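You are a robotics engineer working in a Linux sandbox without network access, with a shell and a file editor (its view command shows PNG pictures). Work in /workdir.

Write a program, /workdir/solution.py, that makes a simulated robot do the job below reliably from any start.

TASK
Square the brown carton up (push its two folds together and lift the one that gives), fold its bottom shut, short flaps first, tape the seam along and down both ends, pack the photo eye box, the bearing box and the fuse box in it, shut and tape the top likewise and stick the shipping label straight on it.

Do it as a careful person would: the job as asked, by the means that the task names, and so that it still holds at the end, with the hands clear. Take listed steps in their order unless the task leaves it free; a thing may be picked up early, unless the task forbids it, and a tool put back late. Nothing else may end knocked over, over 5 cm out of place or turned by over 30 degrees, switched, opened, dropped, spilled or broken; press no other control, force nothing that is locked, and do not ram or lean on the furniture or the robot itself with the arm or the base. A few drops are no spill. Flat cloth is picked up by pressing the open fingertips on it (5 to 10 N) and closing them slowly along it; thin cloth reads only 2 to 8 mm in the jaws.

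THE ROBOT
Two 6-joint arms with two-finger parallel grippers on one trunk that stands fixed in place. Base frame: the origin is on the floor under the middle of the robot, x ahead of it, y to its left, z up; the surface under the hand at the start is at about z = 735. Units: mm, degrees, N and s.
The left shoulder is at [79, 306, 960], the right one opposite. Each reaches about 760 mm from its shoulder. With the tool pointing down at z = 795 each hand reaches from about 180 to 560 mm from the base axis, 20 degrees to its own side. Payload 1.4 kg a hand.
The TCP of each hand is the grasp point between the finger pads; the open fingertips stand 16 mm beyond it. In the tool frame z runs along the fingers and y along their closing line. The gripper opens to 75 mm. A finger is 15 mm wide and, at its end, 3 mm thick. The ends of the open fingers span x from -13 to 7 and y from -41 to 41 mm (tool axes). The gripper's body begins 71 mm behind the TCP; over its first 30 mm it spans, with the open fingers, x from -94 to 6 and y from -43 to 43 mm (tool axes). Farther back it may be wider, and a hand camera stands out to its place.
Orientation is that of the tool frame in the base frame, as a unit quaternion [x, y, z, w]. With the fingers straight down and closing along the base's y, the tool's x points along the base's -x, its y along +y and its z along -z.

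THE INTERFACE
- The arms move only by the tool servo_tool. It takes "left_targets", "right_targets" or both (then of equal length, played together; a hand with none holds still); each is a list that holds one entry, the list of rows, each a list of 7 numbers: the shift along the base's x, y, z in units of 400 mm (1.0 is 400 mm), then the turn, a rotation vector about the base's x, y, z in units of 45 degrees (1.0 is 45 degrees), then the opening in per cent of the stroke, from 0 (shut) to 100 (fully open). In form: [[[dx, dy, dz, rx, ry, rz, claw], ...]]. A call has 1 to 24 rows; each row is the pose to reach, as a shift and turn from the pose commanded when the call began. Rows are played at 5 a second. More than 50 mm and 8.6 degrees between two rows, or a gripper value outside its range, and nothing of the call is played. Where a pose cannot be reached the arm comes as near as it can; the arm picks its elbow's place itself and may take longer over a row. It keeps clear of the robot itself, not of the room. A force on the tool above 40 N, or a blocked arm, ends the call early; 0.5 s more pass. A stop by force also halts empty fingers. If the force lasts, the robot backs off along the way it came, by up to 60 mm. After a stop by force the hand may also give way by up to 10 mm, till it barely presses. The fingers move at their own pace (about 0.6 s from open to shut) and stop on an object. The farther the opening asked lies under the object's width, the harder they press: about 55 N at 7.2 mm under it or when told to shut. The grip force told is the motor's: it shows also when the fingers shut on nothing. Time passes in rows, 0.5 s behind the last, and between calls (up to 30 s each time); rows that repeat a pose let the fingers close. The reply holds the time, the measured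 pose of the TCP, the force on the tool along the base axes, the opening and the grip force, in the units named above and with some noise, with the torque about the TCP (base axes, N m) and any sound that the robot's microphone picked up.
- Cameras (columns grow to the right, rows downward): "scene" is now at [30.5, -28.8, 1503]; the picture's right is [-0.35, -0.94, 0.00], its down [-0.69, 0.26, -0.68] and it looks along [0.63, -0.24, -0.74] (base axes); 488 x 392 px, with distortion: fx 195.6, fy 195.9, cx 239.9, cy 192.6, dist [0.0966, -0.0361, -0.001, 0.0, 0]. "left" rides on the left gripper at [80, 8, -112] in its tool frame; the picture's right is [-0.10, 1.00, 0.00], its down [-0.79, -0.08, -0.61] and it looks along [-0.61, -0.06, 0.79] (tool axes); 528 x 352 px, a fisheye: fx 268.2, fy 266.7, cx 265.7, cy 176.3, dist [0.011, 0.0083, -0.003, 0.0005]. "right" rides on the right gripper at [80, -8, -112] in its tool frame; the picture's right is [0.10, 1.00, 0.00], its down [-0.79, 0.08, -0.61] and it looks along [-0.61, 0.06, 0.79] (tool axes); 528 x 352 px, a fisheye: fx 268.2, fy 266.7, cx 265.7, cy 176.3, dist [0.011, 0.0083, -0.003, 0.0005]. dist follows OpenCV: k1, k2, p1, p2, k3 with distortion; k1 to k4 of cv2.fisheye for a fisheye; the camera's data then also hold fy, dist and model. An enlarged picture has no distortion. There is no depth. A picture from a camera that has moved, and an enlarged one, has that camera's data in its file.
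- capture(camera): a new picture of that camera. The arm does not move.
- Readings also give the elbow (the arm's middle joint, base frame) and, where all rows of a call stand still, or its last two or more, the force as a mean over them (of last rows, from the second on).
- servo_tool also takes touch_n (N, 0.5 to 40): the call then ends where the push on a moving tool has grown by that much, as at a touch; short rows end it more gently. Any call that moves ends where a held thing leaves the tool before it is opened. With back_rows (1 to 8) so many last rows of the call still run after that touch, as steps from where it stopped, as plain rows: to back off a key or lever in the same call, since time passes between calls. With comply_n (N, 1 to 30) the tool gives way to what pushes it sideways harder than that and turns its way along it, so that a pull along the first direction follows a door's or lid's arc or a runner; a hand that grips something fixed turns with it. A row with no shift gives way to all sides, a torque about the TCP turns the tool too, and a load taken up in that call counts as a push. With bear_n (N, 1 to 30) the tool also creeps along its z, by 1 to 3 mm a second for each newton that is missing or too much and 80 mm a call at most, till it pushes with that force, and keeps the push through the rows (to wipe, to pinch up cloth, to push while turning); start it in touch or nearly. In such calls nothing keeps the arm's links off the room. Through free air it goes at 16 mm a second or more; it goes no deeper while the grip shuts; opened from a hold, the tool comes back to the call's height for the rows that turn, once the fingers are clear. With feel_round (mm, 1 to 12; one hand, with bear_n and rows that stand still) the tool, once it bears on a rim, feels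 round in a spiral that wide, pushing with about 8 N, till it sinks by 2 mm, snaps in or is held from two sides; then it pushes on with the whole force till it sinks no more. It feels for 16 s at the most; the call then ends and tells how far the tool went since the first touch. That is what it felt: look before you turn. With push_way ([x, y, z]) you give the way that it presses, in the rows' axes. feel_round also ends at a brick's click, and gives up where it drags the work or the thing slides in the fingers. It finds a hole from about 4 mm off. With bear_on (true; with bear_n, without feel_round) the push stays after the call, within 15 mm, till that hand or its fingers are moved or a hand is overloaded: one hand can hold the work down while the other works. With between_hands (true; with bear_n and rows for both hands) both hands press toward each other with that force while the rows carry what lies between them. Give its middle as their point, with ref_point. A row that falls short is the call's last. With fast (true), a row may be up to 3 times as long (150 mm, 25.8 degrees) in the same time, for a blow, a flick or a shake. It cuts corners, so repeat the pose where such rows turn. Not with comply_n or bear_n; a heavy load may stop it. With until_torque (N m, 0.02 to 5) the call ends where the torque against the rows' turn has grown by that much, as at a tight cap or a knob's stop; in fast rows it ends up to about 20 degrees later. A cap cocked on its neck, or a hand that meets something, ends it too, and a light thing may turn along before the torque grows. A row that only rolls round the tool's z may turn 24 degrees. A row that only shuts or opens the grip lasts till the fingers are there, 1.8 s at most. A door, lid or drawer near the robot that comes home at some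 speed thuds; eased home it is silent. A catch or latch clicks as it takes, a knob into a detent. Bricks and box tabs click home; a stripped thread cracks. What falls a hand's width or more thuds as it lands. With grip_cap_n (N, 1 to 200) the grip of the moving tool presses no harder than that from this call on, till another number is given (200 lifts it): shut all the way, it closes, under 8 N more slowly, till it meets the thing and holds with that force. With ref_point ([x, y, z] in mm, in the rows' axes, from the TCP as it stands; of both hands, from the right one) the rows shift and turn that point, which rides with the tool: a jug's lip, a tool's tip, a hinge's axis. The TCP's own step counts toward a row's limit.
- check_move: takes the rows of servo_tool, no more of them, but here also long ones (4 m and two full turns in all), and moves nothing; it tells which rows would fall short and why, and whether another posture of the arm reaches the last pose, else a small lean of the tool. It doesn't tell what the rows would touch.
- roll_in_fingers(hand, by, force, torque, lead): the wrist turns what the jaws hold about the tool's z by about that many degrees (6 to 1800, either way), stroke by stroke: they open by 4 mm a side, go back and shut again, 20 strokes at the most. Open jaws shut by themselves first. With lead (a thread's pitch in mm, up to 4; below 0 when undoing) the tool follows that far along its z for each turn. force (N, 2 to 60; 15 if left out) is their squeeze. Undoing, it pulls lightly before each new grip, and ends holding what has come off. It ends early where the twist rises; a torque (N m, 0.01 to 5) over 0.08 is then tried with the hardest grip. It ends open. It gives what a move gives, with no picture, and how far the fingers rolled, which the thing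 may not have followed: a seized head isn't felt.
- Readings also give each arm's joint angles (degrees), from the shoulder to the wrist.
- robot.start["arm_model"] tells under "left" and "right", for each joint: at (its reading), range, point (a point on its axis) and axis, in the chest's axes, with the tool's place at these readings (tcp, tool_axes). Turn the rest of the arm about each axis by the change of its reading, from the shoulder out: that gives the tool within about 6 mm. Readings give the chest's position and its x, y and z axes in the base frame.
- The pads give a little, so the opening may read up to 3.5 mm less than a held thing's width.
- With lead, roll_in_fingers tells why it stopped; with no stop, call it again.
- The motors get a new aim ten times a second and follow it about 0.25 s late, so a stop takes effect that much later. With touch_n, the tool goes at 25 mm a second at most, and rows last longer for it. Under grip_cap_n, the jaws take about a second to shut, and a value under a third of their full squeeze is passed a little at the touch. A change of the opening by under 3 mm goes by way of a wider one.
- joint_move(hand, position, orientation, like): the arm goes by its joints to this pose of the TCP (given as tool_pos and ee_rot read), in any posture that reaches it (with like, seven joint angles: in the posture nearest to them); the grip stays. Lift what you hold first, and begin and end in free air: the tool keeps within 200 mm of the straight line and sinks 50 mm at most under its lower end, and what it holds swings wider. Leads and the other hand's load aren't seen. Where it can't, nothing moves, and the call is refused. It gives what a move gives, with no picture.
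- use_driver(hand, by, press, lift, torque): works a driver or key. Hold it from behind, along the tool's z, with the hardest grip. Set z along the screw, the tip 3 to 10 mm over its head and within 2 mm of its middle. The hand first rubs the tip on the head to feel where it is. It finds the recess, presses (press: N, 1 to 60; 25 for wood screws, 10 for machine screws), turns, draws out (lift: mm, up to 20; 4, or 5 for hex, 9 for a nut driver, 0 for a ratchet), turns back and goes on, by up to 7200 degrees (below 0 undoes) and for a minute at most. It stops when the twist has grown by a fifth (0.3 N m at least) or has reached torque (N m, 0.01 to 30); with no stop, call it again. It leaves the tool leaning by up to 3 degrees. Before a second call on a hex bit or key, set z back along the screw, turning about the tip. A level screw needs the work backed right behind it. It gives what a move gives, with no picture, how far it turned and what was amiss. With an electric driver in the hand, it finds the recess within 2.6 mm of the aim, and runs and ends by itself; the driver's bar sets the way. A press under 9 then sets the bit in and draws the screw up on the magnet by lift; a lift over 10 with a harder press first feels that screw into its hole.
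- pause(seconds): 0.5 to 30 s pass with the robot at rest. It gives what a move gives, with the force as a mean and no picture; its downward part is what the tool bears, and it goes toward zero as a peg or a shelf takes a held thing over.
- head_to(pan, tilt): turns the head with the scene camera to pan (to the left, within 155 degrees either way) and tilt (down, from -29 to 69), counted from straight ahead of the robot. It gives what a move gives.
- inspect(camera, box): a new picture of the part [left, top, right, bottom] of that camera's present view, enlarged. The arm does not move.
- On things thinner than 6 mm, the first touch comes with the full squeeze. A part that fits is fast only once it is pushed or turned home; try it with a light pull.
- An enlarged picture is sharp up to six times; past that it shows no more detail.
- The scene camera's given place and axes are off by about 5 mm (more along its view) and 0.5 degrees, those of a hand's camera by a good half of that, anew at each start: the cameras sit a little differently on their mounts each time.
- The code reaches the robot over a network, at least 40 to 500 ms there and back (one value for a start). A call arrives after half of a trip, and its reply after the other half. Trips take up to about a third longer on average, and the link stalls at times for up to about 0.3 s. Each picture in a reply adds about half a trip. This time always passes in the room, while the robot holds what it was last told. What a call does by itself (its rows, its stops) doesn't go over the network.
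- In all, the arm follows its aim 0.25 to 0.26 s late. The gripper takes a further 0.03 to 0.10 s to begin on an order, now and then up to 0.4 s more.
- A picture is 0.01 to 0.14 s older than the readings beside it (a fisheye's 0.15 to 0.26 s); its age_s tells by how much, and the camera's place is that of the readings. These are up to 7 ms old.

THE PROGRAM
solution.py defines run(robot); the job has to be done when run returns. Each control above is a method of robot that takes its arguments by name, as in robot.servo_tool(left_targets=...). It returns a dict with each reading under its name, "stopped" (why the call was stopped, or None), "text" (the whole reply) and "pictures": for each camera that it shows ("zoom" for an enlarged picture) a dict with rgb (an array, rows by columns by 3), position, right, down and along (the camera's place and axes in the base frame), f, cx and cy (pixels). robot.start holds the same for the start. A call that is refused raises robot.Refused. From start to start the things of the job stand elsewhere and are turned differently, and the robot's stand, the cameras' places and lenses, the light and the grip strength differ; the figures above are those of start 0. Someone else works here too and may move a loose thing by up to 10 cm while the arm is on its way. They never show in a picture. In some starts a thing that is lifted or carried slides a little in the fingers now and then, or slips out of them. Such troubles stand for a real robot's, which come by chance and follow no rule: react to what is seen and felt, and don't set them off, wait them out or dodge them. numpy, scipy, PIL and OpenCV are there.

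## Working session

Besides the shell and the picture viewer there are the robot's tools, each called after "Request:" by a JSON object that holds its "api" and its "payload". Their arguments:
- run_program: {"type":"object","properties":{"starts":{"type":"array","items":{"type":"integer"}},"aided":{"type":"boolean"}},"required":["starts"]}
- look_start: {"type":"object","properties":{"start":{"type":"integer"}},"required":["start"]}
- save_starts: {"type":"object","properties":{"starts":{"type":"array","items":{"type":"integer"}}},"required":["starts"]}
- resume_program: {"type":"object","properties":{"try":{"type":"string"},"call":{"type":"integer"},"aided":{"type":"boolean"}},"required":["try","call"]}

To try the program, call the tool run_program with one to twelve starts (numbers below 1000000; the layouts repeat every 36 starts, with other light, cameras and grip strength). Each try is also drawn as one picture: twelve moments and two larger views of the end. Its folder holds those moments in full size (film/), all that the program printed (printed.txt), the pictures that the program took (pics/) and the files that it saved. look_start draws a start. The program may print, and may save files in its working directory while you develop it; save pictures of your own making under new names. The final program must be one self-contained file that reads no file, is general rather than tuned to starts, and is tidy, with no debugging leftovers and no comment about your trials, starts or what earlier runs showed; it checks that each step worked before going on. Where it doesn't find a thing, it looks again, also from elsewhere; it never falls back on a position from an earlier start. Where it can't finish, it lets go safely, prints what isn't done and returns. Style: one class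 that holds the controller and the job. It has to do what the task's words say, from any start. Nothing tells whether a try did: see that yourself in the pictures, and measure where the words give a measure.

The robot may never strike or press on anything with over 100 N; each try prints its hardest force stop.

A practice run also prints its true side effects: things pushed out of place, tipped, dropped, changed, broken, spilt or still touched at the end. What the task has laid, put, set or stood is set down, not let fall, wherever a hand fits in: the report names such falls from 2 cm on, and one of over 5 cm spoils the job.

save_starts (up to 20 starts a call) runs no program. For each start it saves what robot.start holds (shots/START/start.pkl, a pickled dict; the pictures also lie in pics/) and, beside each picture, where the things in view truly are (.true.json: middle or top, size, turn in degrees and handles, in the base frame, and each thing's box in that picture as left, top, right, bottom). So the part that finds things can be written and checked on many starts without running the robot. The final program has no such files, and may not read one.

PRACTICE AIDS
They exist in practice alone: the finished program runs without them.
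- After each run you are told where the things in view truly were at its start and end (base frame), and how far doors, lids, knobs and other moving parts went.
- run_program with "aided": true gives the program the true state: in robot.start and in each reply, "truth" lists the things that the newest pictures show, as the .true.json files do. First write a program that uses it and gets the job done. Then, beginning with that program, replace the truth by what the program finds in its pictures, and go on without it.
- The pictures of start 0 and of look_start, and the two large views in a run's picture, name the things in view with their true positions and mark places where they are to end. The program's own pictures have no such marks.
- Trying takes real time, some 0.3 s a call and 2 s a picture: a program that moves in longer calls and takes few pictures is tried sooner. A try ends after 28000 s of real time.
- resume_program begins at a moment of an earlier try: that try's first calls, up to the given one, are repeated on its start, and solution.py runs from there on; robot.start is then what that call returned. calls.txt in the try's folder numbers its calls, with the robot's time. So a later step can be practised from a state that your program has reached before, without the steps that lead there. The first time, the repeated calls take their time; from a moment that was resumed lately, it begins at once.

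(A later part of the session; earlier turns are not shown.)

```bash
cd /workdir; cat src/a_geo.py src/b_see.py
```

```text
"""Squares up a carton, tapes its bottom, packs three boxes, tapes its top and labels it.

Units are mm, degrees, N and s. Poses are 4 x 4 matrices in the base frame, and most functions
take stacks of them. A hand's pose is that of its fingertips.
"""
import itertools

import cv2
import numpy as np
from scipy.ndimage import map_coordinates
from scipy.optimize import least_squares
from scipy.spatial.transform import Rotation

X, Y, Z = np.eye(3)
SIDE = {'left': 1, 'right': -1}
TABLE = 735.


# ---------------------------------------------------------------- geometry

def cos(degrees):
    return np.cos(np.radians(degrees))


def sin(degrees):
    return np.sin(np.radians(degrees))


def bearing(x, y):
    return np.degrees(np.arctan2(y, x))


def wrap(angle, period=360):
    return (angle + period / 2) % period - period / 2


def length(vectors):
    return np.linalg.norm(vectors, axis=-1)


def shift(x=0., y=0., z=0.):
    pose = np.tile(np.eye(4), np.broadcast(x, y, z).shape + (1, 1))
    pose[..., 0, 3], pose[..., 1, 3], pose[..., 2, 3] = x, y, z
    return pose


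def turn(axis, degrees):
    skew = np.zeros((4, 4))
    skew[:3, :3] = np.cross(np.eye(3), axis)
    return np.eye(4) + np.multiply.outer(sin(degrees), skew) + np.multiply.outer(1 - cos(degrees), skew @ skew)


def nudge(six):
    """The pose given by a shift and a rotation vector."""
    pose = shift(*six[:3])
    pose[:3, :3] = Rotation.from_rotvec(six[3:], degrees=True).as_matrix()
    return pose


def six_of(pose):
    return np.r_[pose[:3, 3], Rotation.from_matrix(pose[:3, :3]).as_rotvec(degrees=True)]


def on_table(x, y, yaw):
    return shift(x, y, TABLE) @ turn(Z, yaw)


def origin(pose):
    return pose[..., :3, 3]


def carry(pose, points):
    """Points given in the frame of a pose, in the frame that the pose is given in."""
    return points @ np.swapaxes(pose[..., :3, :3], -1, -2) + pose[..., None, :3, 3]


def direct(pose, vector):
    return (pose[..., :3, :3] @ np.asarray(vector, float)[..., None])[..., 0]


inverse = np.linalg.inv
DOWN = turn(Y, 180)


# ---------------------------------------------------------------- the arms

TIP = 16.                                            # fingertips beyond the TCP
UPPER_ARM, FOREARM, ELBOW_RISE, WRIST, HAND, HAND_OFFSET = 264., 245., 60., 74., 166.3 + TIP, 44.
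JOINT_AXES = (Z, Y, Y, Y, Z, X)
JOINT_LOW = np.array([-148, -88, 2, -88, -88, -118.])
JOINT_HIGH = np.array([148, 118, 175, 88, 88, 118.])
STIFFNESS = np.radians([80, 80, 80, 10, 10, 10])     # N m a degree, of the motors
FLEX = np.array([0, .05, .05, .5, .4, 0])            # degrees a N m that the readings miss
LINK_MASSES = np.array([1.4, 1., .45, .35, .65])
LINKS = (shift(), shift(20), shift(z=UPPER_ARM) @ turn(Y, -90), shift(FOREARM, 0, ELBOW_RISE), shift(WRIST), shift())
LAST_LINK = shift(HAND, 0, -HAND_OFFSET) @ turn(Y, 90)


def arm_frames(hand, joints):
    """The poses of the six joints and of the fingertips."""
    frames = [shift(60, 300 * SIDE[hand], 960)]
    for link, axis, angle in zip(LINKS, JOINT_AXES, np.moveaxis(joints, -1, 0)):
        frames.append(frames[-1] @ link @ turn(axis, angle))
    return frames[1:] + [frames[-1] @ LAST_LINK]


def solve_arm(hand, pose):
    """The joints for a pose, and how far they are from their limits (negative: out of reach)."""
    wrist = origin(pose @ inverse(LAST_LINK)) - [60, 300 * SIDE[hand], 960]
    yaw = bearing(wrist[..., 0], wrist[..., 1])
    local = turn(Z, -yaw) @ pose @ turn(Y, -90)
    pitch = wrap(bearing(local[..., 0, 0], -local[..., 2, 0]) - 60) + 60
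    swing = np.degrees(np.arcsin(np.clip(local[..., 1, 0], -1, 1)))
    rest = turn(Z, -swing) @ turn(Y, -pitch) @ local
    out = length(wrist[..., :2]) - 20 - WRIST * cos(pitch)
    up = wrist[..., 2] + WRIST * sin(pitch)
    a, b, c = UPPER_ARM, np.hypot(FOREARM, ELBOW_RISE), np.hypot(out, up)
    shoulder = bearing(up, out) - np.degrees(np.arccos(np.clip((a * a + c * c - b * b) / (2 * a * c), -1, 1)))
    elbow = bearing(FOREARM, ELBOW_RISE) + np.degrees(np.arccos(np.clip((c * c - a * a - b * b) / (2 * a * b), -1, 1)))
    roll = bearing(rest[..., 1, 1], rest[..., 2, 1])
    joints = np.stack([yaw, shoulder, elbow, pitch - shoulder - elbow + 90, swing, roll], -1)
    room = np.minimum(joints - JOINT_LOW, JOINT_HIGH - joints).min(-1)
    return joints, np.minimum(room, (a + b - c) / 2)


def joint_torques(frames, force, moment):
    """Torques at the joints for a force and a moment (N mm) at the fingertips."""
    tip = origin(frames[-1])
    return np.stack([(direct(frame, axis) * (np.cross(tip - origin(frame), force) + moment)).sum(-1)
                     for frame, axis in zip(frames, JOINT_AXES)], -1) / 1000


def sag(frames):
    """How far the arm's own weight bends each joint beyond its reading."""
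    at = [origin(frame) for frame in frames]
    centres = np.stack([(at[1] + at[2]) / 2, (at[2] + at[3]) / 2, at[4], origin(frames[5] @ shift(25)),
                        origin(frames[6] @ shift(-HAND_OFFSET, 0, -111))], -2)
    torques = []
    for k, (frame, axis) in enumerate(zip(frames, JOINT_AXES)):
        borne = slice(max(k - 1, 0), None)
        lever = LINK_MASSES[borne] @ (centres[..., borne, :] - at[k][..., None, :])
        torques.append((direct(frame, axis) * np.cross(lever, -9.81 * Z)).sum(-1))
    return np.stack(torques, -1) / 1000 * FLEX


def true_pose(hand, joints, errors):
    """Where the fingertips are at these readings; errors holds six joint offsets and a shift."""
    bent = joints + errors[:6] + sag(arm_frames(hand, joints))
    return shift(*errors[6:9]) @ arm_frames(hand, bent)[-1]


# ---------------------------------------------------------------- pictures
# A shape is a list of convex parts, each a colour and its corner points.

# direction in the plane of log(R/B) and log(G/sqrt(RB)), its tolerance, and full strength
HUES = {'card': (2, 16, .46), 'blue': (180, 25, .6), 'green': (118, 28, .4), 'yellow': (19, 7, 1.),
        'amber': (8, 8, .8), 'red': (-22, 12, .65)}
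BLEED = .35                                          # pixels by which blur widens a coloured thing


def view_of(picture):
    """A picture with its camera's pose and its colours set against the grey of the room."""
    logs = np.log(cv2.GaussianBlur(picture['rgb'].astype(np.float32), (0, 0), .7) + 6)
    red, green, blue = np.moveaxis(logs, -1, 0)
    chroma, light = red - blue + 1j * (green - (red + blue) / 2), np.exp(logs.mean(-1))
    grey = chroma[(abs(chroma - .03j) < .25) & (light > 40)]
    if grey.size:
        chroma -= np.median(grey.real) + 1j * np.median(grey.imag)
    pose = np.eye(4)
    pose[:3] = np.column_stack([picture[key] for key in ('right', 'down', 'along', 'position')])
    return dict(picture, pose=pose, chroma=chroma, light=light, tints={})


def tint(view, colour):
    """How much each pixel has of a colour, from 0 to 1; white is on a scale of ratios with no ends."""
    if colour not in view['tints']:
        if colour == 'white':
            print_size = np.ones((1 + 2 * int(view['f'] / 350),) * 2, np.uint8)
            amount = np.log(cv2.morphologyEx(view['light'], cv2.MORPH_CLOSE, print_size)) / 1.3
        elif colour == 'black':
            amount = np.clip(2.2 - 3 * view['light'] / np.median(view['light']), 0, 1)
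        else:
            hue, tolerance, strength = HUES[colour]
            along = view['chroma'] * np.exp(-1j * np.radians(hue))
            stray = abs(along.imag) - along.real * sin(tolerance)
            amount = np.clip(along.real / strength, 0, 1) * np.clip(1 - stray / .06, 0, 1)
        view['tints'][colour] = amount.astype(np.float32)
    return view['tints'][colour]


def project(view, points):
    x, y, z = np.moveaxis((points - origin(view['pose'])) @ view['pose'][:3, :3], -1, 0)
    off, k = np.hypot(x, y) + 1e-9, view.get('dist')
    if view.get('model') == 'fisheye':
        angle = np.arctan2(off, z)
        radius = angle * np.polyval([*k[3::-1], 1], angle ** 2)
    else:
        radius = off / np.maximum(z, 1)
        if k is not None:
            radius = radius * np.polyval([k[1], k[0], 1], radius ** 2)
    return np.stack([view['cx'] + view['f'] * x * radius / off,
                     view['cy'] + view.get('fy', view['f']) * y * radius / off], -1)


def sample(image, pixels, outside=0.):
    return map_coordinates(image, [pixels[..., 1], pixels[..., 0]], order=1, cval=outside)


def outline(view, corners, spacing=4):
    """Points round the outline of a convex part, as weights of its corners."""
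    rays = corners - origin(view['pose'])
    ahead = rays.mean(0)
    across = np.cross(ahead, view['pose'][:3, 1])
    flat = rays @ np.column_stack([across * length(ahead), np.cross(ahead, across)]) / (rays @ ahead)[:, None]
    ring = cv2.convexHull(flat.astype(np.float32), returnPoints=False)[:, 0]
    pixels, eye, weights = project(view, corners), np.eye(len(corners)), []
    for a, b in zip(ring, np.roll(ring, -1)):
        steps = 1 + int(min(length(pixels[a] - pixels[b]), 600) / spacing)
        weights.append(eye[a] + np.outer(np.arange(steps) / steps, eye[b] - eye[a]))
    return np.concatenate(weights)


def paint(view, shape):
    """The pixels that a shape covers."""
    mask = np.zeros(view['light'].shape, np.uint8)
    for _, corners in shape:
        if view.get('model') == 'fisheye':
            ring = project(view, outline(view, corners, 15) @ corners)
        else:
            ring = cv2.convexHull(project(view, corners).astype(np.float32))
        cv2.fillPoly(mask, [np.round(ring * 16).astype(np.int32)], 1, shift=4)
    return mask


def agreement(view, shape):
    """Pixels of the right colour under a shape, less a share for those of a wrong one."""
    total = 0
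    for colour in {colour for colour, _ in shape}:
        mask = paint(view, [part for part in shape if part[0] == colour])
        total += (cv2.mean(tint(view, colour), mask)[0] - .35) * cv2.countNonZero(mask)
    return total


def climb(score, start, steps, halvings=3):
    """Pattern search for the values with the best score."""
    best, top = np.array(start, float), score(start)
    for moves in (np.diag(steps)[np.nonzero(steps)] / 2 ** k for k in range(halvings + 1)):
        for _ in range(12):
            before = top
            for move in (*moves, *-moves):
                trial = score(best + move)
                if trial > top:
                    best, top = best + move, trial
            if top == before:
                break
    return best, top


def find_edges(view, shape, reach):
    """Looks across a shape's outline for its colours' edges, up to reach pixels off.

    Gives a function that tells how far another view and shape miss them, and how many were sought.
    """
    mask, found, sought = paint(view, shape).astype(np.float32), [], 0
    offsets = np.arange(-reach - 2.5, reach + 2.6, .5)
    for colour, corners in shape:
        weights = outline(view, corners)
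        ends = project(view, weights @ corners)
        along = np.roll(ends, -1, 0) - ends
        normals = along[:, ::-1] * [1, -1] / (length(along)[:, None] + 1e-9)
        weights = (weights + np.roll(weights, -1, 0)) / 2
        pixels = project(view, weights @ corners)
        free = (sample(mask, pixels + 2.5 * normals, 1.) < .2) & (length(along) > 1.5)
        weights, pixels, normals = weights[free], pixels[free], normals[free]
        profile = sample(tint(view, colour), pixels[:, None] + offsets[:, None] * normals[:, None], np.nan)
        sums = np.lib.stride_tricks.sliding_window_view(profile, 4, axis=1).mean(-1)
        drop = np.nan_to_num(sums[:, :-5] - sums[:, 5:])
        at = 1 + (drop * (1 - .25 * abs(offsets[4:-4]) / reach))[:, 1:-1].argmax(1)
        before, peak, after = (drop[np.arange(len(at)), at + k] for k in (-1, 0, 1))
        off = offsets[at + 4] - BLEED + np.clip((after - before) / (4 * (2 * peak - before - after) + 1e-9), -.5, .5)
        good = peak > .25
        found.append((weights[good], (pixels + off[:, None] * normals)[good], normals[good]))
        sought += len(good)
    targets, normals = (np.concatenate([entry[k] for entry in found]) for k in (1, 2))

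    def misses(view, shape):
        points = np.concatenate([entry[0] @ corners for entry, (_, corners) in zip(found, shape)])
        return ((project(view, points) - targets) * normals).sum(1)
    return misses, sought


def fit(model, start, spread, reaches=(8, 4, 2, 2)):
    """Fits values, known to be within about spread of start, so that outlines meet their edges.

    model(values) gives pairs of a view and a shape. The result is the values, the share of the
    outlines that was met, and the information matrix.
    """
    start, spread = np.array(start, float), np.array(spread, float)
    values = start
    for reach in reaches:
        edges = [find_edges(view, shape, reach) for view, shape in model(values)]
        now, *beside = (np.concatenate([misses(*pair) for (misses, _), pair in zip(edges, model(values + step))])
                        for step in np.vstack([0 * spread, np.eye(len(spread)) * .01]))
        slopes, missed = (np.array(beside) - now) / .01, now
        for scale in np.geomspace(reach, max(.4, reach / 6), 5):
            weighted = slopes / (1 + (missed / scale) ** 2) / max(1, reach / 4) ** 2
            information = weighted @ slopes.T
            step = np.linalg.solve(information + np.diag(spread ** -2), (start - values) / spread ** 2 - weighted @ now)
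            missed = now + step @ slopes
        values = values + step
    return values, (abs(missed) < 1.3).sum() / max(sum(sought for _, sought in edges), 20), information


def from_above(view, image, height, xs, ys):
    """An image of a view, laid out on a level plane; rows go with xs and columns with ys."""
    return sample(image, project(view, np.stack(np.broadcast_arrays(xs[:, None], ys, height), -1)), np.nan)


def face(view, shape, reach=70):
    """The view turned so that the colours of a shape fall on those in the picture."""
    score = 0
    for colour in {colour for colour, _ in shape} & set(HUES):
        mask = paint(view, [part for part in shape if part[0] == colour]).astype(np.float32)
        seen = np.pad(tint(view, colour) - .3, reach)
        score = score + cv2.matchTemplate(seen, mask, cv2.TM_CCORR) / np.sqrt(mask.sum() + 200)
    down, right = np.degrees((np.array(np.unravel_index(score.argmax(), score.shape)) - reach) / view['f'])
    return dict(view, pose=view['pose'] @ nudge([0, 0, 0, down, -right, 0]))


def locate(view, shape):
    """The pose of a hand's camera from a shape whose place is known, the share met and the information."""
    view = face(view, shape)
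    values, share, information = fit(lambda six: [(dict(view, pose=view['pose'] @ nudge(six)), shape)], np.zeros(6),
                                     (15, 15, 15, 3, 3, 3), (20, 12, 8, 4, 2, 2))
    return view['pose'] @ nudge(values), share, information
```

```bash
cd /workdir; cat src/c_shapes.py; cat dev.py; cat c8.py
```

```text
# ---------------------------------------------------------------- the things of the job

BOARD, CARTON_LENGTH, CARTON_WIDTH, FLAP, SLOT = 3.4, 220., 150., 75., 2.6
HALF_HEIGHTS = (51., 47.5, 51., 47.5)               # of the walls; the long ones come first and third
FLAT = 2.2                                           # angle between the walls of the folded carton
BOXES = {'photo eye box': ('blue', (98., 48., 38.)), 'bearing box': ('green', (54., 54., 30.)),
         'fuse box': ('yellow', (66., 40., 26.))}
LABEL_LENGTH, LABEL_WIDTH, FEEDER_HEIGHT = 114., 76., 75.


def block(xs, ys, zs):
    return np.array(list(itertools.product(xs, ys, zs)), float)


def drum(x, y, radius, zs, sides=24):
    angles = np.arange(sides) * 360 / sides
    return np.concatenate([np.column_stack([x + radius * cos(angles), y + radius * sin(angles), z + 0 * angles])
                           for z in zs])


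def placed(pose, shape):
    return [(colour, carry(pose, corners)) for colour, corners in shape]


def carton_shape(corner=90., upper=(0, 0, 0, 0), lower=(0, 0, 0, 0)):
    """The carton round its middle, x along its length; corner is the angle between its walls."""
    parts, across = [], np.array([cos(corner), sin(corner), 0]) * CARTON_WIDTH / 2
    for k, half in enumerate(HALF_HEIGHTS):
        middle, width = (X * CARTON_LENGTH / 2, CARTON_WIDTH) if k % 2 else (-across, CARTON_LENGTH)
        wall = turn(Z, 180 * (k // 2)) @ shift(*middle) @ turn(Z, corner * (k % 2))
        parts.append(carry(wall, block((-width / 2, width / 2), (-BOARD, 0), (-half, half))))
        flap = block((SLOT - width / 2, width / 2 - SLOT), (-BOARD, 0), (0, FLAP))
        parts.append(carry(wall @ shift(z=half) @ turn(X, -upper[k]), flap))
        parts.append(carry(wall @ turn(Y, 180) @ shift(z=half) @ turn(X, -lower[k]), flap))
    return [('card', corners) for corners in parts]


def lying_shape(corner):
    """The carton on its lower long wall, round that wall's middle; x points to the folding side."""
    rise = shift(cos(corner) * CARTON_WIDTH / 2, 0, BOARD + sin(corner) * CARTON_WIDTH / 2)
    return placed(rise @ turn(X, 90), carton_shape(corner))


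def box_shape(name):
    colour, (long, wide, high) = BOXES[name]
    return [(colour, block((-long / 2, long / 2), (-wide / 2, wide / 2), (0, high)))]


# x points from the free end of the label to its far end
LABEL = [('white', block((-LABEL_LENGTH / 2, LABEL_LENGTH / 2), (-LABEL_WIDTH / 2, LABEL_WIDTH / 2), [FEEDER_HEIGHT]))]


# The tape gun's x runs from its handle to its roller, and its z along the roller.
GUN_REST = 29.                                       # height of its middle when it lies on the table
ROLLER, ROLLER_RADIUS = np.array([141.5, -50.5, 0]), 12.
GUN = [('red', np.vstack([block((-150, -21.5), (-28.5, -7.5), (-14, 14)), block((-148, -23.5), (-26, -10), (-16, 16))])),
       ('amber', drum(38, 8.5, 53.5, (-24.4, 24.4))), ('black', drum(*ROLLER[:2], 11.5, (-25, 25), 12))]

LEAFLET_FACE = shift(-96.5) @ turn(Y, 29) @ turn(Y, -90)
LEAFLET_PICTURES = np.array([[218, 151, 0], [228, 50, 0], [230, -50, 0], [232, -149, 0], [137, 150, 0], [140, 50, 0],
                             [130, -50, 0], [52, 100, 0], [58, -101, 0]], float)
LEAFLET = [('card', carry(LEAFLET_FACE, drum(x, y, 30, [0], 8))) for x, y, _ in LEAFLET_PICTURES]


def ring(x, y, z, middle=0):
    """Eight points round a rectangle."""
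    return np.delete(block((middle - x, middle, middle + x), (-y, 0, y), [z]), 4, 0)


def box_marks(name):
    colour, (long, wide, high) = BOXES[name]
    return [(colour, ring(long / 2 - 4, wide / 2 - 4, high), 1), (colour, ring(long / 2 + 30, wide / 2 + 30, high), -1)]


# What to look for from above: a colour, points of the thing, and whether it shows there or not.
MARKS = {
    'carton': [('card', ring(173, 114, 10, 75), 1), ('card', ring(200, 140, 10, 75), -1)],
    'tape gun': [('amber', drum(38, 8.5, 46, [53], 8), .5), ('red', block((-135, -90, -45, 38), [-16], [45]), .5),
                 ('red', block((-135, -90), (-75, 40), [45]), -.5), ('amber', drum(38, 8.5, 95, [53], 8), -.5)],
    'label': [('white', ring(42, 28, FEEDER_HEIGHT), 1), ('white', block((0, 35, 70), (-49, 49), [FEEDER_HEIGHT]), -.75),
              ('white', block([72], (-20, 20), [FEEDER_HEIGHT]), -.25)],
    'leaflet': [('card', carry(LEAFLET_FACE, LEAFLET_PICTURES), 1.3),
                ('card', carry(LEAFLET_FACE, LEAFLET_PICTURES + [0, -56, 0]), -.7),
                ('card', carry(LEAFLET_FACE, block((35, 70), (-175, -20, 20, 175), [0])), -.6)],
    **{name: box_marks(name) for name in BOXES}}
SHAPES = {'carton': lying_shape(FLAT), 'tape gun': placed(shift(z=GUN_REST), GUN), 'label': LABEL, 'leaflet': LEAFLET,
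          **{name: box_shape(name) for name in BOXES}}


def scan(view, marks, xs, ys, yaws):
    """How well marks fit at best within these ranges, up to about 1, and at which place (x, y, yaw)."""
    step, border = 4, 80
    xs, ys = (np.arange(low - step * border, high + step * border, step) for low, high in (xs, ys))
    maps = {(colour, z): from_above(view, cv2.blur(tint(view, colour), (3, 3)), TABLE + z, xs, ys)
            for colour, z in {(colour, round(z, -1)) for colour, points, _ in marks for z in points[:, 2]}}
    best = 0., (0., 0., 0.)
    for yaw in yaws:
        score = 0
        for colour, points, weight in marks:
            for x, y, z in carry(turn(Z, yaw), points):
                i, j = round(x / step), round(y / step)
                score = score + weight / len(points) * maps[colour, round(z, -1)][border + i:i - border, border + j:j - border]
        i, j = np.unravel_index(np.nan_to_num(score).argmax(), score.shape)
        if score[i, j] > best[0]:
            best = score[i, j], (xs[border + i], ys[border + j], yaw)
    return best


def table_edges(view):
    """The x of the table's near edge, or of what hides it, and the y of its left edge."""
    def last_rise(light):
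        rises = np.ma.masked_invalid(np.log(light[6:] / light[:-6]))
        strength = np.array([np.percentile(row.compressed(), 30) if row.count() > 15 else 0 for row in rises])
        return np.nonzero(strength >= min(.3, .7 * strength.max()))[0][-1]
    grey = np.where(tint(view, 'card') > .6, np.nan, view['light'])
    xs, ys = np.arange(120, 460, 2.), np.arange(620, 150, -2.)
    near = xs[last_rise(from_above(view, grey, TABLE, xs, np.arange(-450, 240, 6.)))]
    return near, ys[last_rise(from_above(view, grey, TABLE, np.arange(near + 30, 800, 6), ys).T)]


def settle(view, name, place):
    """The place of a thing on the table, refined in a close view, and how well it fits."""
    def shape(values):
        return placed(on_table(*values), SHAPES[name])
    if name != 'label':
        place = climb(lambda values: agreement(view, shape(values)), place, (6, 6, 6))[0]
    return fit(lambda values: [(view, shape(values))], place, (10, 10, 10), (24, 12, 8, 4, 2, 2))[:2]


def slot_light(view, place):
    """How light the folded carton is where the slots between its flaps should be."""
    slots = carry(on_table(*place), block(range(32, 50, 2), np.r_[-120:-55:4, 58:120:4], [9]))
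    return sample(view['light'], project(view, slots), 255).reshape(9, -1).mean(1).min()


import glob,json,pickle,time,sys,os
for f in sorted(glob.glob('/workdir/src/*.py')): exec(compile(open(f).read(),f,'exec'))
np.set_printoptions(precision=1,suppress=True,linewidth=200)
def load(f):
    c=json.load(open(f[:-4]+'.json')); c['rgb']=cv2.imread(f)[...,::-1].copy(); return c
def draw(view,shape,im=None,col=(0,255,0),s=1):
    if im is None: im=cv2.resize(np.ascontiguousarray(view['rgb'][...,::-1]),None,fx=s,fy=s,interpolation=cv2.INTER_CUBIC)
    for c,V in shape:
        r=(project(view,outline(view,V,10)@V)+.5)*s-.5
        cv2.polylines(im,[np.round(r*16).astype(np.int32)],True,col,1,cv2.LINE_AA,4)
    return im
def tile(ims,cols,f='v/m.png'):
    h=max(i.shape[0] for i in ims);w=max(i.shape[1] for i in ims)
    ims=[np.pad(i,((0,h-i.shape[0]),(0,w-i.shape[1]),(0,0))) for i in ims]; ims+=[ims[0]*0]*(-len(ims)%cols)
    cv2.imwrite(f,np.vstack([np.hstack(ims[i:i+cols]) for i in range(0,len(ims),cols)]))
def tp(t,dyaw=0): return np.array([*t['centre'][:2],t['yaw']+dyaw])
from dev import *
N={'carton':'brown carton','label':'shipping label','tape gun':'red tape gun','leaflet':'carton leaflet'}
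out={}
for s in range(36):
    T={}
    for f in glob.glob(f'shots/{s}/pics/*.true.json')+glob.glob(f'runs/036_start{s}/pics/*.true.json'):
        for t in json.load(open(f))['things']: T[t['name']]=t
    if os.path.exists(f'runs/036_start{s}/log.pkl'): T.update(pickle.load(open(f'runs/036_start{s}/log.pkl','rb'))['truth'])
    d=pickle.load(open(f'shots/{s}/start.pkl','rb')); V=[view_of(d['pictures'][k]) for k in ('scene','right')]
    sv=sorted(glob.glob(f'runs/036_start{s}/pics/*_scene.png'))
    if sv: V=[view_of(load(sv[1]))]+V
    try: near,left=table_edges(V[0])
    except Exception as e: near,left=0,0
    P={'edges':(near,left)}; o=f'{s:2d} {near:.0f} {left:.0f}'
    for n in MARKS:
        t=T.get(N.get(n,n)); sc=9
        if t: p=tp(t,90*(n in('label','leaflet')))
        elif n=='carton':
            t=T['brown carton inside']; p=tp(t); p[:2]+=45*np.array([-sin(p[2]),cos(p[2])])
        else:
            sc,p=max(scan(v,MARKS[n],(600,1000) if n=='leaflet' else (330,700),(-520,-100) if n=='leaflet' else (-750,-430),range(-20,41,4)) for v in V); p=np.array(p)
        P[n]=p
        if n not in BOXES: o+=f' |{n[:3]} {p[0]:.0f} {p[1]:.0f} {p[2]:.0f}'+(f' ({sc:.2f})' if sc<9 else '')
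    out[s]=P; print(o)
pickle.dump(out,open('layouts.pkl','wb'))
```

```bash
cd /workdir; cat kin.py lib1.py lib2.py
```

```text
import numpy as np, time, pickle
from scipy.spatial.transform import Rotation as Rot
np.set_printoptions(precision=1,suppress=True,linewidth=200)
def unit(v):
    v=np.array(v,float); return v/np.linalg.norm(v)
def frame(z,y):
    z=unit(z); y=np.array(y,float); y=unit(y-z*(y@z))
    return np.column_stack([np.cross(y,z),y,z])
def rot(axis,deg):
    return Rot.from_rotvec(unit(axis)*np.radians(deg)).as_matrix()
X,Y,Z=np.eye(3)
DOWN=frame([0,0,-1],[0,1,0])
FWD=frame([1,0,0],[0,1,0])
SIDE={'left':1,'right':-1}
# q = (yaw to the left, shoulder, elbow, wrist pitch, wrist yaw to the left, roll about tool z)
def from_read(h,a):
    s=SIDE[h]
    return np.array([-s*a[0],a[1],a[3],a[4],s*(a[5]-90),-s*a[6]])
def limits(h):
    lo=np.array([-148,-88,2,-88,-88,-118.]);hi=np.array([173,118,175,88,88,118.])
    if h=='left': lo[0],hi[0]=-173,148
    return lo,hi
def chain(h,q):
    R=rot(Z,q[0]); p=np.array([60,300*SIDE[h],960.]); P=[p];A=[Z]
    p=p+R@[20,0,0]; P.append(p);A.append(R@Y); R=R@rot(Y,q[1])
    p=p+R@[0,0,264]; P.append(p);A.append(R@Y); R=R@rot(Y,q[2]-90)
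    p=p+R@[245,0,60]; P.append(p);A.append(R@Y); R=R@rot(Y,q[3])
    p=p+R@[74,0,0]; P.append(p);A.append(R@Z); R=R@rot(Z,q[4])
    P.append(p);A.append(R@X); R=R@rot(X,q[5])
    p=p+R@[166.3,0,-44]
    return p,R@FWD,np.array(P),np.array(A)
def fk(h,q): return chain(h,q)[:2]
def ik(h,p,R):
    W=np.array(p)-44*R[:,0]-166.3*R[:,2]-[60,300*SIDE[h],960.]
    yaw=np.degrees(np.arctan2(W[1],W[0])); Ry=rot(Z,-yaw)
    W=Ry@W; T=Ry@R; z=T[:,2]
    best=None
    for sg in (1,):
        pitch=np.degrees(np.arctan2(-z[2]*sg,z[0]*sg))
        if pitch<-120: pitch+=360
        wy=np.degrees(np.arcsin(np.clip(z[1],-1,1)))
        M=(rot(Y,pitch)@rot(Z,wy)).T@T@FWD.T
        roll=np.degrees(np.arctan2(M[2,1],M[1,1]))
        c=np.array([W[0]-20-74*np.cos(np.radians(pitch)),W[2]+74*np.sin(np.radians(pitch))])
        d=np.linalg.norm(c); a,b=264,np.hypot(245,60)
        ce=(a*a+b*b-d*d)/(2*a*b); cs=(a*a+d*d-b*b)/(2*a*d)
        inner=np.degrees(np.arccos(np.clip(ce,-1,1)))
        sh=np.degrees(np.arctan2(c[0],c[1])-np.arccos(np.clip(cs,-1,1)))
        el=180-inner+np.degrees(np.arctan2(60,245))
        q=np.array([yaw,sh,el,pitch-sh-el+90,wy,roll])
        lo,hi=limits(h)
        m=min(np.min(q-lo),np.min(hi-q),(a+b-d)/2)
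    return q,m
import cv2
def project(cam,P):
    d=np.atleast_2d(P)-np.array(cam['position'])
    x,y,z=d@np.array(cam['right']),d@np.array(cam['down']),d@np.array(cam['along'])
    m=cam.get('model'); k=cam.get('dist')
    if m=='fisheye':
        r=np.hypot(x,y)+1e-9; t=np.arctan2(r,z); td=t*(1+k[0]*t**2+k[1]*t**4+k[2]*t**6+k[3]*t**8)
        u,v=x/r*td,y/r*td
    else:
        u,v=x/z,y/z
        if m=='radial':
            r2=u*u+v*v; g=1+k[0]*r2+k[1]*r2**2+k[4]*r2**3
            u,v=u*g+2*k[2]*u*v+k[3]*(r2+2*u*u),v*g+k[2]*(r2+2*v*v)+2*k[3]*u*v
    return np.column_stack([cam['cx']+cam['f']*u,cam['cy']+cam.get('fy',cam['f'])*v])
def rv(R): return np.degrees(Rot.from_matrix(R).as_rotvec())
def mat(v): return Rot.from_rotvec(np.radians(v)).as_matrix()
class B:
    def __init__(s,robot,state=None):
        s.robot=robot; s.r=robot.start
        if 'left_tool_pos' not in s.r: s.r=robot.pause(seconds=0.5)
        s.cmd={h:s.read(h) for h in SIDE}
        s.grip={h:100. if s.r[h+'_gripper_width']>70 else 0. for h in s.cmd}
        s.cam={}
        s.quiet=False
    def read(s,h):
        return np.array(s.r[h+'_tool_pos'],float),Rot.from_quat(s.r[h+'_ee_rot']).as_matrix()
    def path(s,step=30,ang=7,hold=0,**kw):
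        way={h:kw.pop(h) for h in SIDE if h in kw}
        way={h:(w if isinstance(w,list) else [w]) for h,w in way.items()}
        n=max(len(w) for w in way.values())
        rows={h:[] for h in way}; cur={h:s.cmd[h] for h in way}
        for i in range(n):
            nx={h:w[min(i,len(w)-1)] for h,w in way.items()}
            nx={h:(cur[h][0] if t[0] is None else np.array(t[0],float),cur[h][1] if len(t)<2 or t[1] is None else t[1],t[2] if len(t)>2 else None) for h,t in nx.items()}
            k=int(max([1]+[np.ceil(np.linalg.norm(nx[h][0]-cur[h][0])/step-1e-6) for h in way]+[np.ceil(np.linalg.norm(rv(nx[h][1]@cur[h][1].T))/ang-1e-6) for h in way]))
            for h in way:
                if nx[h][2] is not None: s.grip[h]=nx[h][2]
                v=rv(nx[h][1]@cur[h][1].T)
                for j in range(1,k+1): rows[h].append((cur[h][0]+(nx[h][0]-cur[h][0])*j/k,mat(v*j/k)@cur[h][1],s.grip[h]))
                cur[h]=nx[h][:2]
        for h in way:
            rows[h]+=[rows[h][-1]]*hold
            m=[ik(h,p,R)[1] for p,R,g in rows[h]]
            if min(m)<1: 
                j=int(np.argmin(m)); print('UNREACHABLE',h,j,rows[h][j][0],ik(h,*rows[h][j][:2])[0]); raise RuntimeError('reach')
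        N=len(rows[h])
        a=0
        while a<N:
            arg={h+'_targets':[[[float(x) for x in list((p-s.cmd[h][0])/400)+list(rv(R@s.cmd[h][1].T)/45)+[g]] for p,R,g in rows[h][a:a+24]]] for h in way}
            s.r=s.robot.servo_tool(**arg,**kw)
            for h in way: s.cmd[h]=rows[h][a:a+24][-1][:2]
            odd=[k+': '+str(v) for k,v in s.r.items() if not k.startswith(('left_','right_','chest','head','time','truth','pictures','text','stopped','left joints','right joints'))]
            if odd: print(odd)
            if s.r['stopped']:
                print('STOP',s.r['stopped'])
                for h in way: s.cmd[h]=s.read(h)
                if 'left the tool' not in s.r['stopped']: break
                a+=max(1,int(s.r['stopped'].split('row ')[1].split()[0].strip(':,'))-1)
            else: a+=24
        if not s.quiet:
          for h in way:
            a,b=s.read(h)
            print(f"{s.r['time_s']:.0f}s",h[0],a,'err',a-s.cmd[h][0],rv(b@s.cmd[h][1].T),'F',s.r[h+'_ft_force'],'w',s.r[h+'_gripper_width'])
        return s.r
    def go(s,h,p,R=None,g=None,**kw): return s.path(**{h:(p,R,g)},**kw)
    def rel(s,h,d,R=None,g=None,**kw): return s.go(h,s.cmd[h][0]+d,None if R is None else R@s.cmd[h][1],g,**kw)
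    def cap(s,c):
        r=s.robot.capture(camera=c); s.cam[c]=r['pictures'][c]; s.truth=r.get('truth'); return s.cam[c]
    def head(s,P):
        d=np.array(P)-[0,0,1503]
        s.r=s.robot.head_to(pan=float(np.degrees(np.arctan2(d[1],d[0]))),tilt=float(min(69,np.degrees(np.arctan2(-d[2],np.hypot(*d[:2])-30)))))
        s.cap('scene')
    def zoom(s,P,size=500,c='scene'):
        if c!='scene' or c not in s.cam: s.cap(c)
        cam=s.cam[c]; u,v=project(cam,P)[0]; H,W=cam['rgb'].shape[:2]
        w=size/2*cam['f']/np.linalg.norm(np.array(P)-cam['position']); h=w*H/W
        u=np.clip(u,w,W-w);v=np.clip(v,h,H-h)
        r=s.robot.inspect(camera=c,box=[int(u-w),int(v-h),int(u+w),int(v+h)]); s.truth=r.get('truth')
        return r['pictures']['zoom']
def grav(h,q):
    p,R,P,A=chain(h,q)
    com=[((P[1]+P[2])/2,1.4,1),((P[2]+P[3])/2,1.0,2),(P[4],.45,3),(P[4]+R[:,2]*25,.35,4),(p+R@[-44,0,-95],.65,5)]
    t=np.zeros(6)
    for c,m,j in com:
        for i in range(j+1): t[i]+=A[i]@np.cross((c-P[i])/1000,[0,0,-9.81*m])
    return t*[0,.05,.05,.5,.4,0]
CAL={'left':(np.array([.26,.16,.05,2.17,-.03,1.17]),np.array([12.17,-.59,1.67])),'right':(np.array([.23,-.73,-.14,6.24,-1.46,-1.38]),np.array([24.72,4.87,-6.34]))}
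TIP=np.array([0,0,16.])
def to_true(h,p,R):
    q=ik(h,p,R)[0]; p,R=fk(h,q+CAL[h][0]+grav(h,q)); return p+CAL[h][1],R
KP=np.array([80,80,80,10,10,10.])
def to_cmd(h,p,R,F=None):
    q=ik(h,p-CAL[h][1],R)[0]; dq=0
    if F is not None:
        t,_,P,A=chain(h,q); tau=sum(np.cross(A,(t+R@TIP+o-P)/1000)@f for o,f in (F if isinstance(F,tuple) else ((0,F),))); dq=np.degrees(tau/KP)+tau*[0,.05,.05,.5,.4,0]
    return fk(h,q-CAL[h][0]-grav(h,q)+dq)
class T(B):
    """paths of the true fingertip"""
    want={}
    def tip(s,h,cmd=False):
        p,R=to_true(h,*(s.cmd[h] if cmd else s.read(h))); return p+R@TIP,R
    def mv(s,**kw):
        hs=[h for h in SIDE if h in kw]
        for h in hs:
            w=kw[h] if isinstance(kw[h],list) else [kw[h]]; o=[]; p,R=s.want.get(h) or s.tip(h,True)
            for t in w:
                p=p if t[0] is None else np.array(t[0],float); R=R if len(t)<2 or t[1] is None else t[1]
                if ik(h,p-R@TIP-CAL[h][1],R)[1]<-8: print('FAR',h,p,ik(h,p-R@TIP-CAL[h][1],R)); raise RuntimeError('reach')
                o.append((*to_cmd(h,p-R@TIP,R,t[3] if len(t)>3 else None),t[2] if len(t)>2 else None)); s.want[h]=(p,R)
            kw[h]=o
        q=s.quiet; s.quiet=True; r=s.path(**kw); s.quiet=q
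        if not q: print(f"{s.r['time_s']:.0f}s",*[f"{h[0]} {s.tip(h)[0].round(1)} e{(s.tip(h)[0]-s.want[h][0]).round()} F{np.round(s.r[h+'_ft_force'])} w{s.r[h+'_gripper_width']:.0f}" for h in hs])
        return r
    def show(s,P,size=550):
        s.zoom(P,size); o=[]
        for t in s.truth or []:
            n=t['name']
            if 'now' in t: o.append(''.join(w[0] for w in n.split()[2:]).replace('bw','Bw')+f"={t['now']:.0f}")
            elif n in('brown carton','red tape gun'): o.append(f"{n[:3]}{t['centre']} y{t['yaw']:.0f} t{t['tilt']}")
        print('   ',' '.join(sorted(o)))
    def save(s,name): pickle.dump((s.cmd,s.grip),open(name+'.pkl','wb')); print('SAVED',name,s.r['time_s'])
    def load(s,f): s.cmd,s.grip=pickle.load(open('/workdir/runs/'+f+'.pkl','rb'))
class Counting:
    def __init__(s,robot,n): s.robot=robot; s.n=n; s.start=robot.start; s.Refused=robot.Refused; s.hook=None
    def __getattr__(s,k):
        f=getattr(s.robot,k)
        def g(**a):
            if s.hook: s.hook()
            s.n+=1; return f(**a)
        return g
def begin(robot,tr=None,call=0):
    c=Counting(robot,call); b=T(c); log={}
    if tr:
        log=pickle.load(open(f'/workdir/runs/{tr}/states.pkl','rb')); b.cmd,b.grip,b.want=pickle.loads(log[call])
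    def hook():
        log[c.n]=pickle.dumps((b.cmd,b.grip,b.want)); pickle.dump(log,open('states.pkl','wb'))
    c.hook=hook; b.end=hook
    b.mark=lambda name='':print('== call',c.n,name)
    return b
def cosd(a): return np.cos(np.radians(a))
def sind(a): return np.sin(np.radians(a))
def squeeze(h,C,yaw,w,lam,f,g=65,gam=35,lift=0):
    gam,cam,l0={'left':(32,-1,35),'right':(35,1,28)}[h]; lam=lam+l0
    Rz=rot(Z,yaw); n=-SIDE[h]*Rz@Y; l=Rz@X*cosd(lam)-Z*sind(lam)
    z=n*cosd(gam)+l*sind(gam); x=cam*(n*sind(gam)-l*cosd(gam))
    return (np.array(C)-n*w,frame(z,np.cross(z,x)),g,n*f+Z*lift)
def both(b,ways,**kw): return b.mv(left=[w('left') for w in ways],right=[w('right') for w in ways],**kw)
def jv(b,hold=1,**kw):
    """joint-space transit to true tip poses"""
    w={}
    for h,t in kw.items():
        t=t if isinstance(t,list) else [t]; q0=ik(h,*b.cmd[h])[0]; w[h]=[]
        for p,R,*g in t:
            p=np.array(p,float); q1=ik(h,*to_cmd(h,p-R@TIP,R,g[1] if len(g)>1 else None))[0]
            w[h].append((q0,q1,g[0] if g else None)); q0=q1; b.want[h]=(p,R)
    rows={h:[] for h in w}
    for i in range(max(map(len,w.values()))):
        seg={h:w[h][i] if i<len(w[h]) else (w[h][-1][1],w[h][-1][1],None) for h in w}
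        n=1
        while True:
            P={h:[fk(h,a+(c-a)*j/n) for j in range(n+1)] for h,(a,c,g) in seg.items()}
            if all(np.linalg.norm(u[0]-v[0])<40 and np.linalg.norm(rv(u[1]@v[1].T))<8.2 for p in P.values() for u,v in zip(p,p[1:])): break
            n+=1+n//8
        for h in w: rows[h]+=[(p,R,seg[h][2]) for p,R in P[h][1:]]
    q=b.quiet; b.quiet=True; b.path(step=45,ang=8.4,hold=hold,**rows); b.quiet=q
def crease(C,yaw,al,slack=0,back=0):
    def w(h):
        Rz=rot(Z,yaw); n=-SIDE[h]*Rz@Y; u=Z*cosd(al)+n*sind(al); v=n*cosd(al)-Z*sind(al)
        t=np.interp(al,[0,90,140],[28,22,16]); r=np.interp(al,[0,60,110,155],[56,52,52,50])
        P=C-n*110+u*r-v*(4.9+back)-Rz@X*35
        inward=(P-C)@n+110
        gap=np.interp(al,[0,110,140,150],[75,75,(inward+3.4-1.5+8)/cosd(t),(inward+3.4-1.5)/cosd(t)])+slack; gap=min(gap,75)
        R=Rz@rot(X,-SIDE[h]*t)@rot(Y,-8)@DOWN
        f=np.interp(al,[0,60,140,150],[0,3.5,4,0])*(back==0)
        return (P+SIDE[h]*R[:,1]*(gap/2+1.5),R,gap/.75,v*f)
    return w

ROLLER=np.array([141.5,-50.5,0]); GRASP=np.array([-45,-18,-2.]); GT=rot(Y,-35)@DOWN; GTIP=GRASP+GT@TIP; GCOM=np.array([10,-3,-3.]); GW=5.
def gun_at(G,roller,F=(0,0,0),g=0,w=GW):
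    tip=roller+G@(GTIP-ROLLER)
    return (tip,G@GT,g,((G@(GCOM-GTIP),Z*w),(roller-tip,np.array(F,float))))
def gunR(d,th):
    gx=-(cosd(th)*d+sind(th)*Z); gy=-sind(th)*d+cosd(th)*Z
    return np.column_stack([gx,gy,np.cross(gx,gy)])
def gun_now(b,d):
    p,R=b.tip('right'); G=R@GT.T
    return p+G@(ROLLER-GTIP),np.degrees(np.arctan2(-G[2,0],-G[:,0]@d)),np.degrees(np.arcsin(G[2,2]))
def gshow(b,P,d,size=450):
    b.show(P,size); r,th,ln=gun_now(b,d); s=f'    roller est {r} th{th:.0f} lean{ln:.0f}'
    for t in b.truth or []:
        if t['name']=='red tape gun':
            p,R=b.tip('right'); G=R@GT.T; o=p-G@GTIP
            s+=f" truth-est centre {np.array(t['centre'])-o} handle {np.array(t['handles'][0])-o-G@[-94,-18,0]}"
    print(s)
```

```bash
cd /workdir; cat lib3.py; cat t.py; cat mk.sh dry.py sum.py mont.py last.sh
```

```text
def qmove(b,**kw):
    q0={h:ik(h,*b.cmd[h])[0] for h in kw}; n=1
    while True:
        P={h:[fk(h,q0[h]+(kw[h]-q0[h])*j/n) for j in range(n+1)] for h in kw}
        if all(np.linalg.norm(u[0]-v[0])<44 and np.linalg.norm(rv(u[1]@v[1].T))<8.2 for p in P.values() for u,v in zip(p,p[1:])): break
        n+=1+n//8
    b.path(step=45,ang=8.4,hold=1,**{h:[(p,R,0) for p,R in P[h][1:]] for h in kw})
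def run(robot):
    b=B(robot); b.quiet=True; log={'views':[],'hand':[],'start':{k:{a:v for a,v in p.items() if a!='rgb'} for k,p in robot.start['pictures'].items()}}
    T={t['name']:t for t in robot.start['truth']}
    park={h:ik(h,np.array([175,500*SIDE[h],990.]),rot(Z,60*SIDE[h])@DOWN)[0] for h in SIDE}
    qmove(b,**park)
    b.r=robot.head_to(pan=-15.,tilt=56.)
    log['scene']=b.cap('scene'); T.update({t['name']:t for t in b.truth})
    for P,s in (([480,130,735],800),([520,-400,735],900)): log['views'].append(b.zoom(P,s)); T.update({t['name']:t for t in b.truth})
    log['truth']=T; c=T['brown carton']; C=np.array(c['centre'])+75*rot(Z,c['yaw'])[:,0]
    log['close']={'carton':b.zoom(C,560)}
    for n,s in (('photo eye box',300),('bearing box',300),('fuse box',300),('shipping label',300),('red tape gun',440)): log['close'][n]=b.zoom(T[n]['centre'],s)
    if abs(c['yaw']-13)<2:
        log['leaflet']=b.zoom(T['carton leaflet']['centre'],460); b.zoom(np.array(T['carton leaflet']['centre'])+[-40,-90,-70],240)
        rng=np.random.default_rng(3); log['probe']=[]
        qmove(b,right=ik('right',np.array([400,-250,950.]),rot(Y,-25)@DOWN)[0]); p0,R0=b.cmd['right']
        while len(log['probe'])<150:
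            R=rot(Z,rng.uniform(-20,90))@rot(Y,-rng.uniform(-10,80))@DOWN@rot(Z,rng.uniform(-110,110)); p=np.array([rng.uniform(130,380),rng.uniform(-250,50),rng.uniform(750,980)])
            q,m=ik('right',p,R); P=chain('right',q)[2]
            if m<3 or min(P[4][0],(p+R@[80,0,-112])[0],(p+R@[-94,0,-90])[0])>200: continue
            rows=[[float(x) for x in list((a-p0)/400)+list(rv(R@R0.T)/45)+[0]] for a in (p+[100,0,0],p)]
            log['probe'].append((p,R,robot.check_move(right_targets=[rows])['text']))
        qmove(b,right=park['right'])
    rng=np.random.default_rng(1)
    for h in SIDE:
        other=np.mean([T[n]['centre'] for n in ('photo eye box','bearing box','fuse box','shipping label')],0) if h=='left' else np.array(T['red tape gun']['centre'])
        A=C+(other-C)*(.55 if h=='left' else .05); cand=[]
        for _ in range(3000):
            R=rot(Z,rng.uniform(-70,70)-SIDE[h]*30)@rot(Y,-rng.uniform(-5,45))@rot(X,rng.uniform(-35,35))@DOWN@rot(Z,rng.uniform(-50,50))
            cam=A+rng.normal(0,20,3)-R@unit([-.35,0,.94])*rng.uniform(280,400); p=cam-R@[80,0,-112]
            q,m=ik(h,p,R); pts=np.array([p+R@TIP,cam,p+R@[-94,40,-80],p+R@[-94,-40,-80],chain(h,q)[2][4]])
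            if m>8 and pts[:,2].min()>870 and pts[:,0].max()<520 and pts[:,0].min()>190 and R[2,2]<-.55: cand.append(q)
            if len(cand)>=150: break
        cand=np.array(cand); pick=[cand[0]]
        while len(pick)<8: pick.append(cand[np.argmax(np.min(np.linalg.norm((cand[:,None]-np.array(pick))*[2,1,1,1,1,.7],axis=2),axis=1))])
        q=park[h]
        while pick:
            q=pick.pop(int(np.argmin([np.linalg.norm(a-q) for a in pick])))
            qmove(b,**{h:q}); b.cap(h)
            log['hand'].append(dict(h=h,r={k:v for k,v in b.r.items() if k.startswith(h)},cam=b.cam[h],cmd=b.cmd[h],truth=b.truth))
        qmove(b,**{h:park[h]})
    pickle.dump(log,open('log.pkl','wb'))
#!/bin/bash
cat kin.py lib1.py lib2.py lib3.py t.py > solution.py; python dry.py ${1:-28} 2>&1 | grep -E "FAR|UNREACH|Error|^==|line" | tail -8
"""Offline stand-in: plays rows kinematically so that reach errors show before a real try."""
import sys,pickle,runpy,numpy as np,json,glob
from scipy.spatial.transform import Rotation as Rot
class Fake:
    class Refused(Exception): pass
    def __init__(s,n,over=None):
        s.start=pickle.load(open(f'/workdir/shots/{n}/start.pkl','rb')); s.d=dict(s.start)
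        T={}
        for f in glob.glob(f'/workdir/shots/{n}/pics/*.true.json'):
            for t in json.load(open(f))['things']: T[t['name']]=t
        T.setdefault('red tape gun',dict(name='red tape gun',centre=[450,-560,764],yaw=10)); T.setdefault('carton leaflet',dict(name='carton leaflet',centre=[750,-260,868],yaw=-90)); T.setdefault('brown carton',dict(name='brown carton',centre=[450,-200,737],yaw=-90))
        s.start['truth']=s.d['truth']=list(T.values())
        if over: s.start.update(over); s.d.update(over)
    def servo_tool(s,**k):
        for h in('left','right'):
            if h+'_targets' in k:
                r=np.array(k[h+'_targets'][0][-1])
                s.d[h+'_tool_pos']=list(np.array(s.d[h+'_tool_pos'])+r[:3]*400)
                s.d[h+'_ee_rot']=list((Rot.from_rotvec(np.radians(r[3:6]*45))*Rot.from_quat(s.d[h+'_ee_rot'])).as_quat())
                s.d[h+'_gripper_width']=r[6]*.75
        return {k:v for k,v in s.d.items() if k!='arm_model'}
    def pause(s,**k): return dict(s.d)
    head_to=capture=check_move=joint_move=pause
    def inspect(s,camera,box): return dict(s.d,pictures={'zoom':s.start['pictures'][camera]})
if __name__=='__main__':
    import os; os.makedirs('/tmp/dry',exist_ok=True); os.chdir('/tmp/dry')
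    runpy.run_path('/workdir/solution.py')['run'](Fake(int(sys.argv[1]),eval(sys.argv[2]) if len(sys.argv)>2 else None))
import json,glob,pickle,numpy as np
for s in range(36):
    T={}
    for f in glob.glob(f'shots/{s}/pics/*.true.json'):
        for t in json.load(open(f))['things']: T[t['name']]=t
    d=pickle.load(open(f'shots/{s}/start.pkl','rb'))
    o=f'{s:2d} '
    for n in ['brown carton','red tape gun','photo eye box','bearing box','fuse box','shipping label','label feeder','carton leaflet']:
        t=T.get(n)
        o+= f"| {n[:5]} "+(f"{t['centre'][0]:4.0f} {t['centre'][1]:4.0f} {t['centre'][2]:4.0f} y{t['yaw']:4.0f} " if t else '-'*21)
    print(o)
    if s==35 or s==1: print({k:(v.get('size')) for k,v in T.items()})
import sys,cv2,numpy as np
def mont(files,out,cols,scale=1.0,crop=None,labels=None):
    ims=[]
    for i,f in enumerate(files):
        im=cv2.imread(f) if isinstance(f,str) else f
        if crop: im=im[crop[1]:crop[3],crop[0]:crop[2]]
        if scale!=1: im=cv2.resize(im,None,fx=scale,fy=scale,interpolation=cv2.INTER_CUBIC if scale>1 else cv2.INTER_AREA)
        im=im.copy()
        cv2.putText(im,labels[i] if labels else (f.split('/')[-1] if isinstance(f,str) else str(i)),(3,14),0,0.45,(0,255,255),1)
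        ims.append(im)
    h=max(i.shape[0] for i in ims); w=max(i.shape[1] for i in ims)
    rows=(len(ims)+cols-1)//cols
    M=np.zeros((rows*h,cols*w,3),np.uint8)
    for k,im in enumerate(ims):
        M[(k//cols)*h:(k//cols)*h+im.shape[0],(k%cols)*w:(k%cols)*w+im.shape[1]]=im
    cv2.imwrite(out,M)
if __name__=='__main__':
    mont(sys.argv[4:],sys.argv[1],int(sys.argv[2]),float(sys.argv[3]))
#!/bin/bash
# montage of the zooms of the newest run: last.sh cols scale [glob]
d=$(ls -d runs/* | sort -t/ -k2 -n | tail -1); python3 mont.py v/m.png ${1:-3} ${2:-1} $(ls $d/pics/${3:-*zoom}.png); echo $d
```

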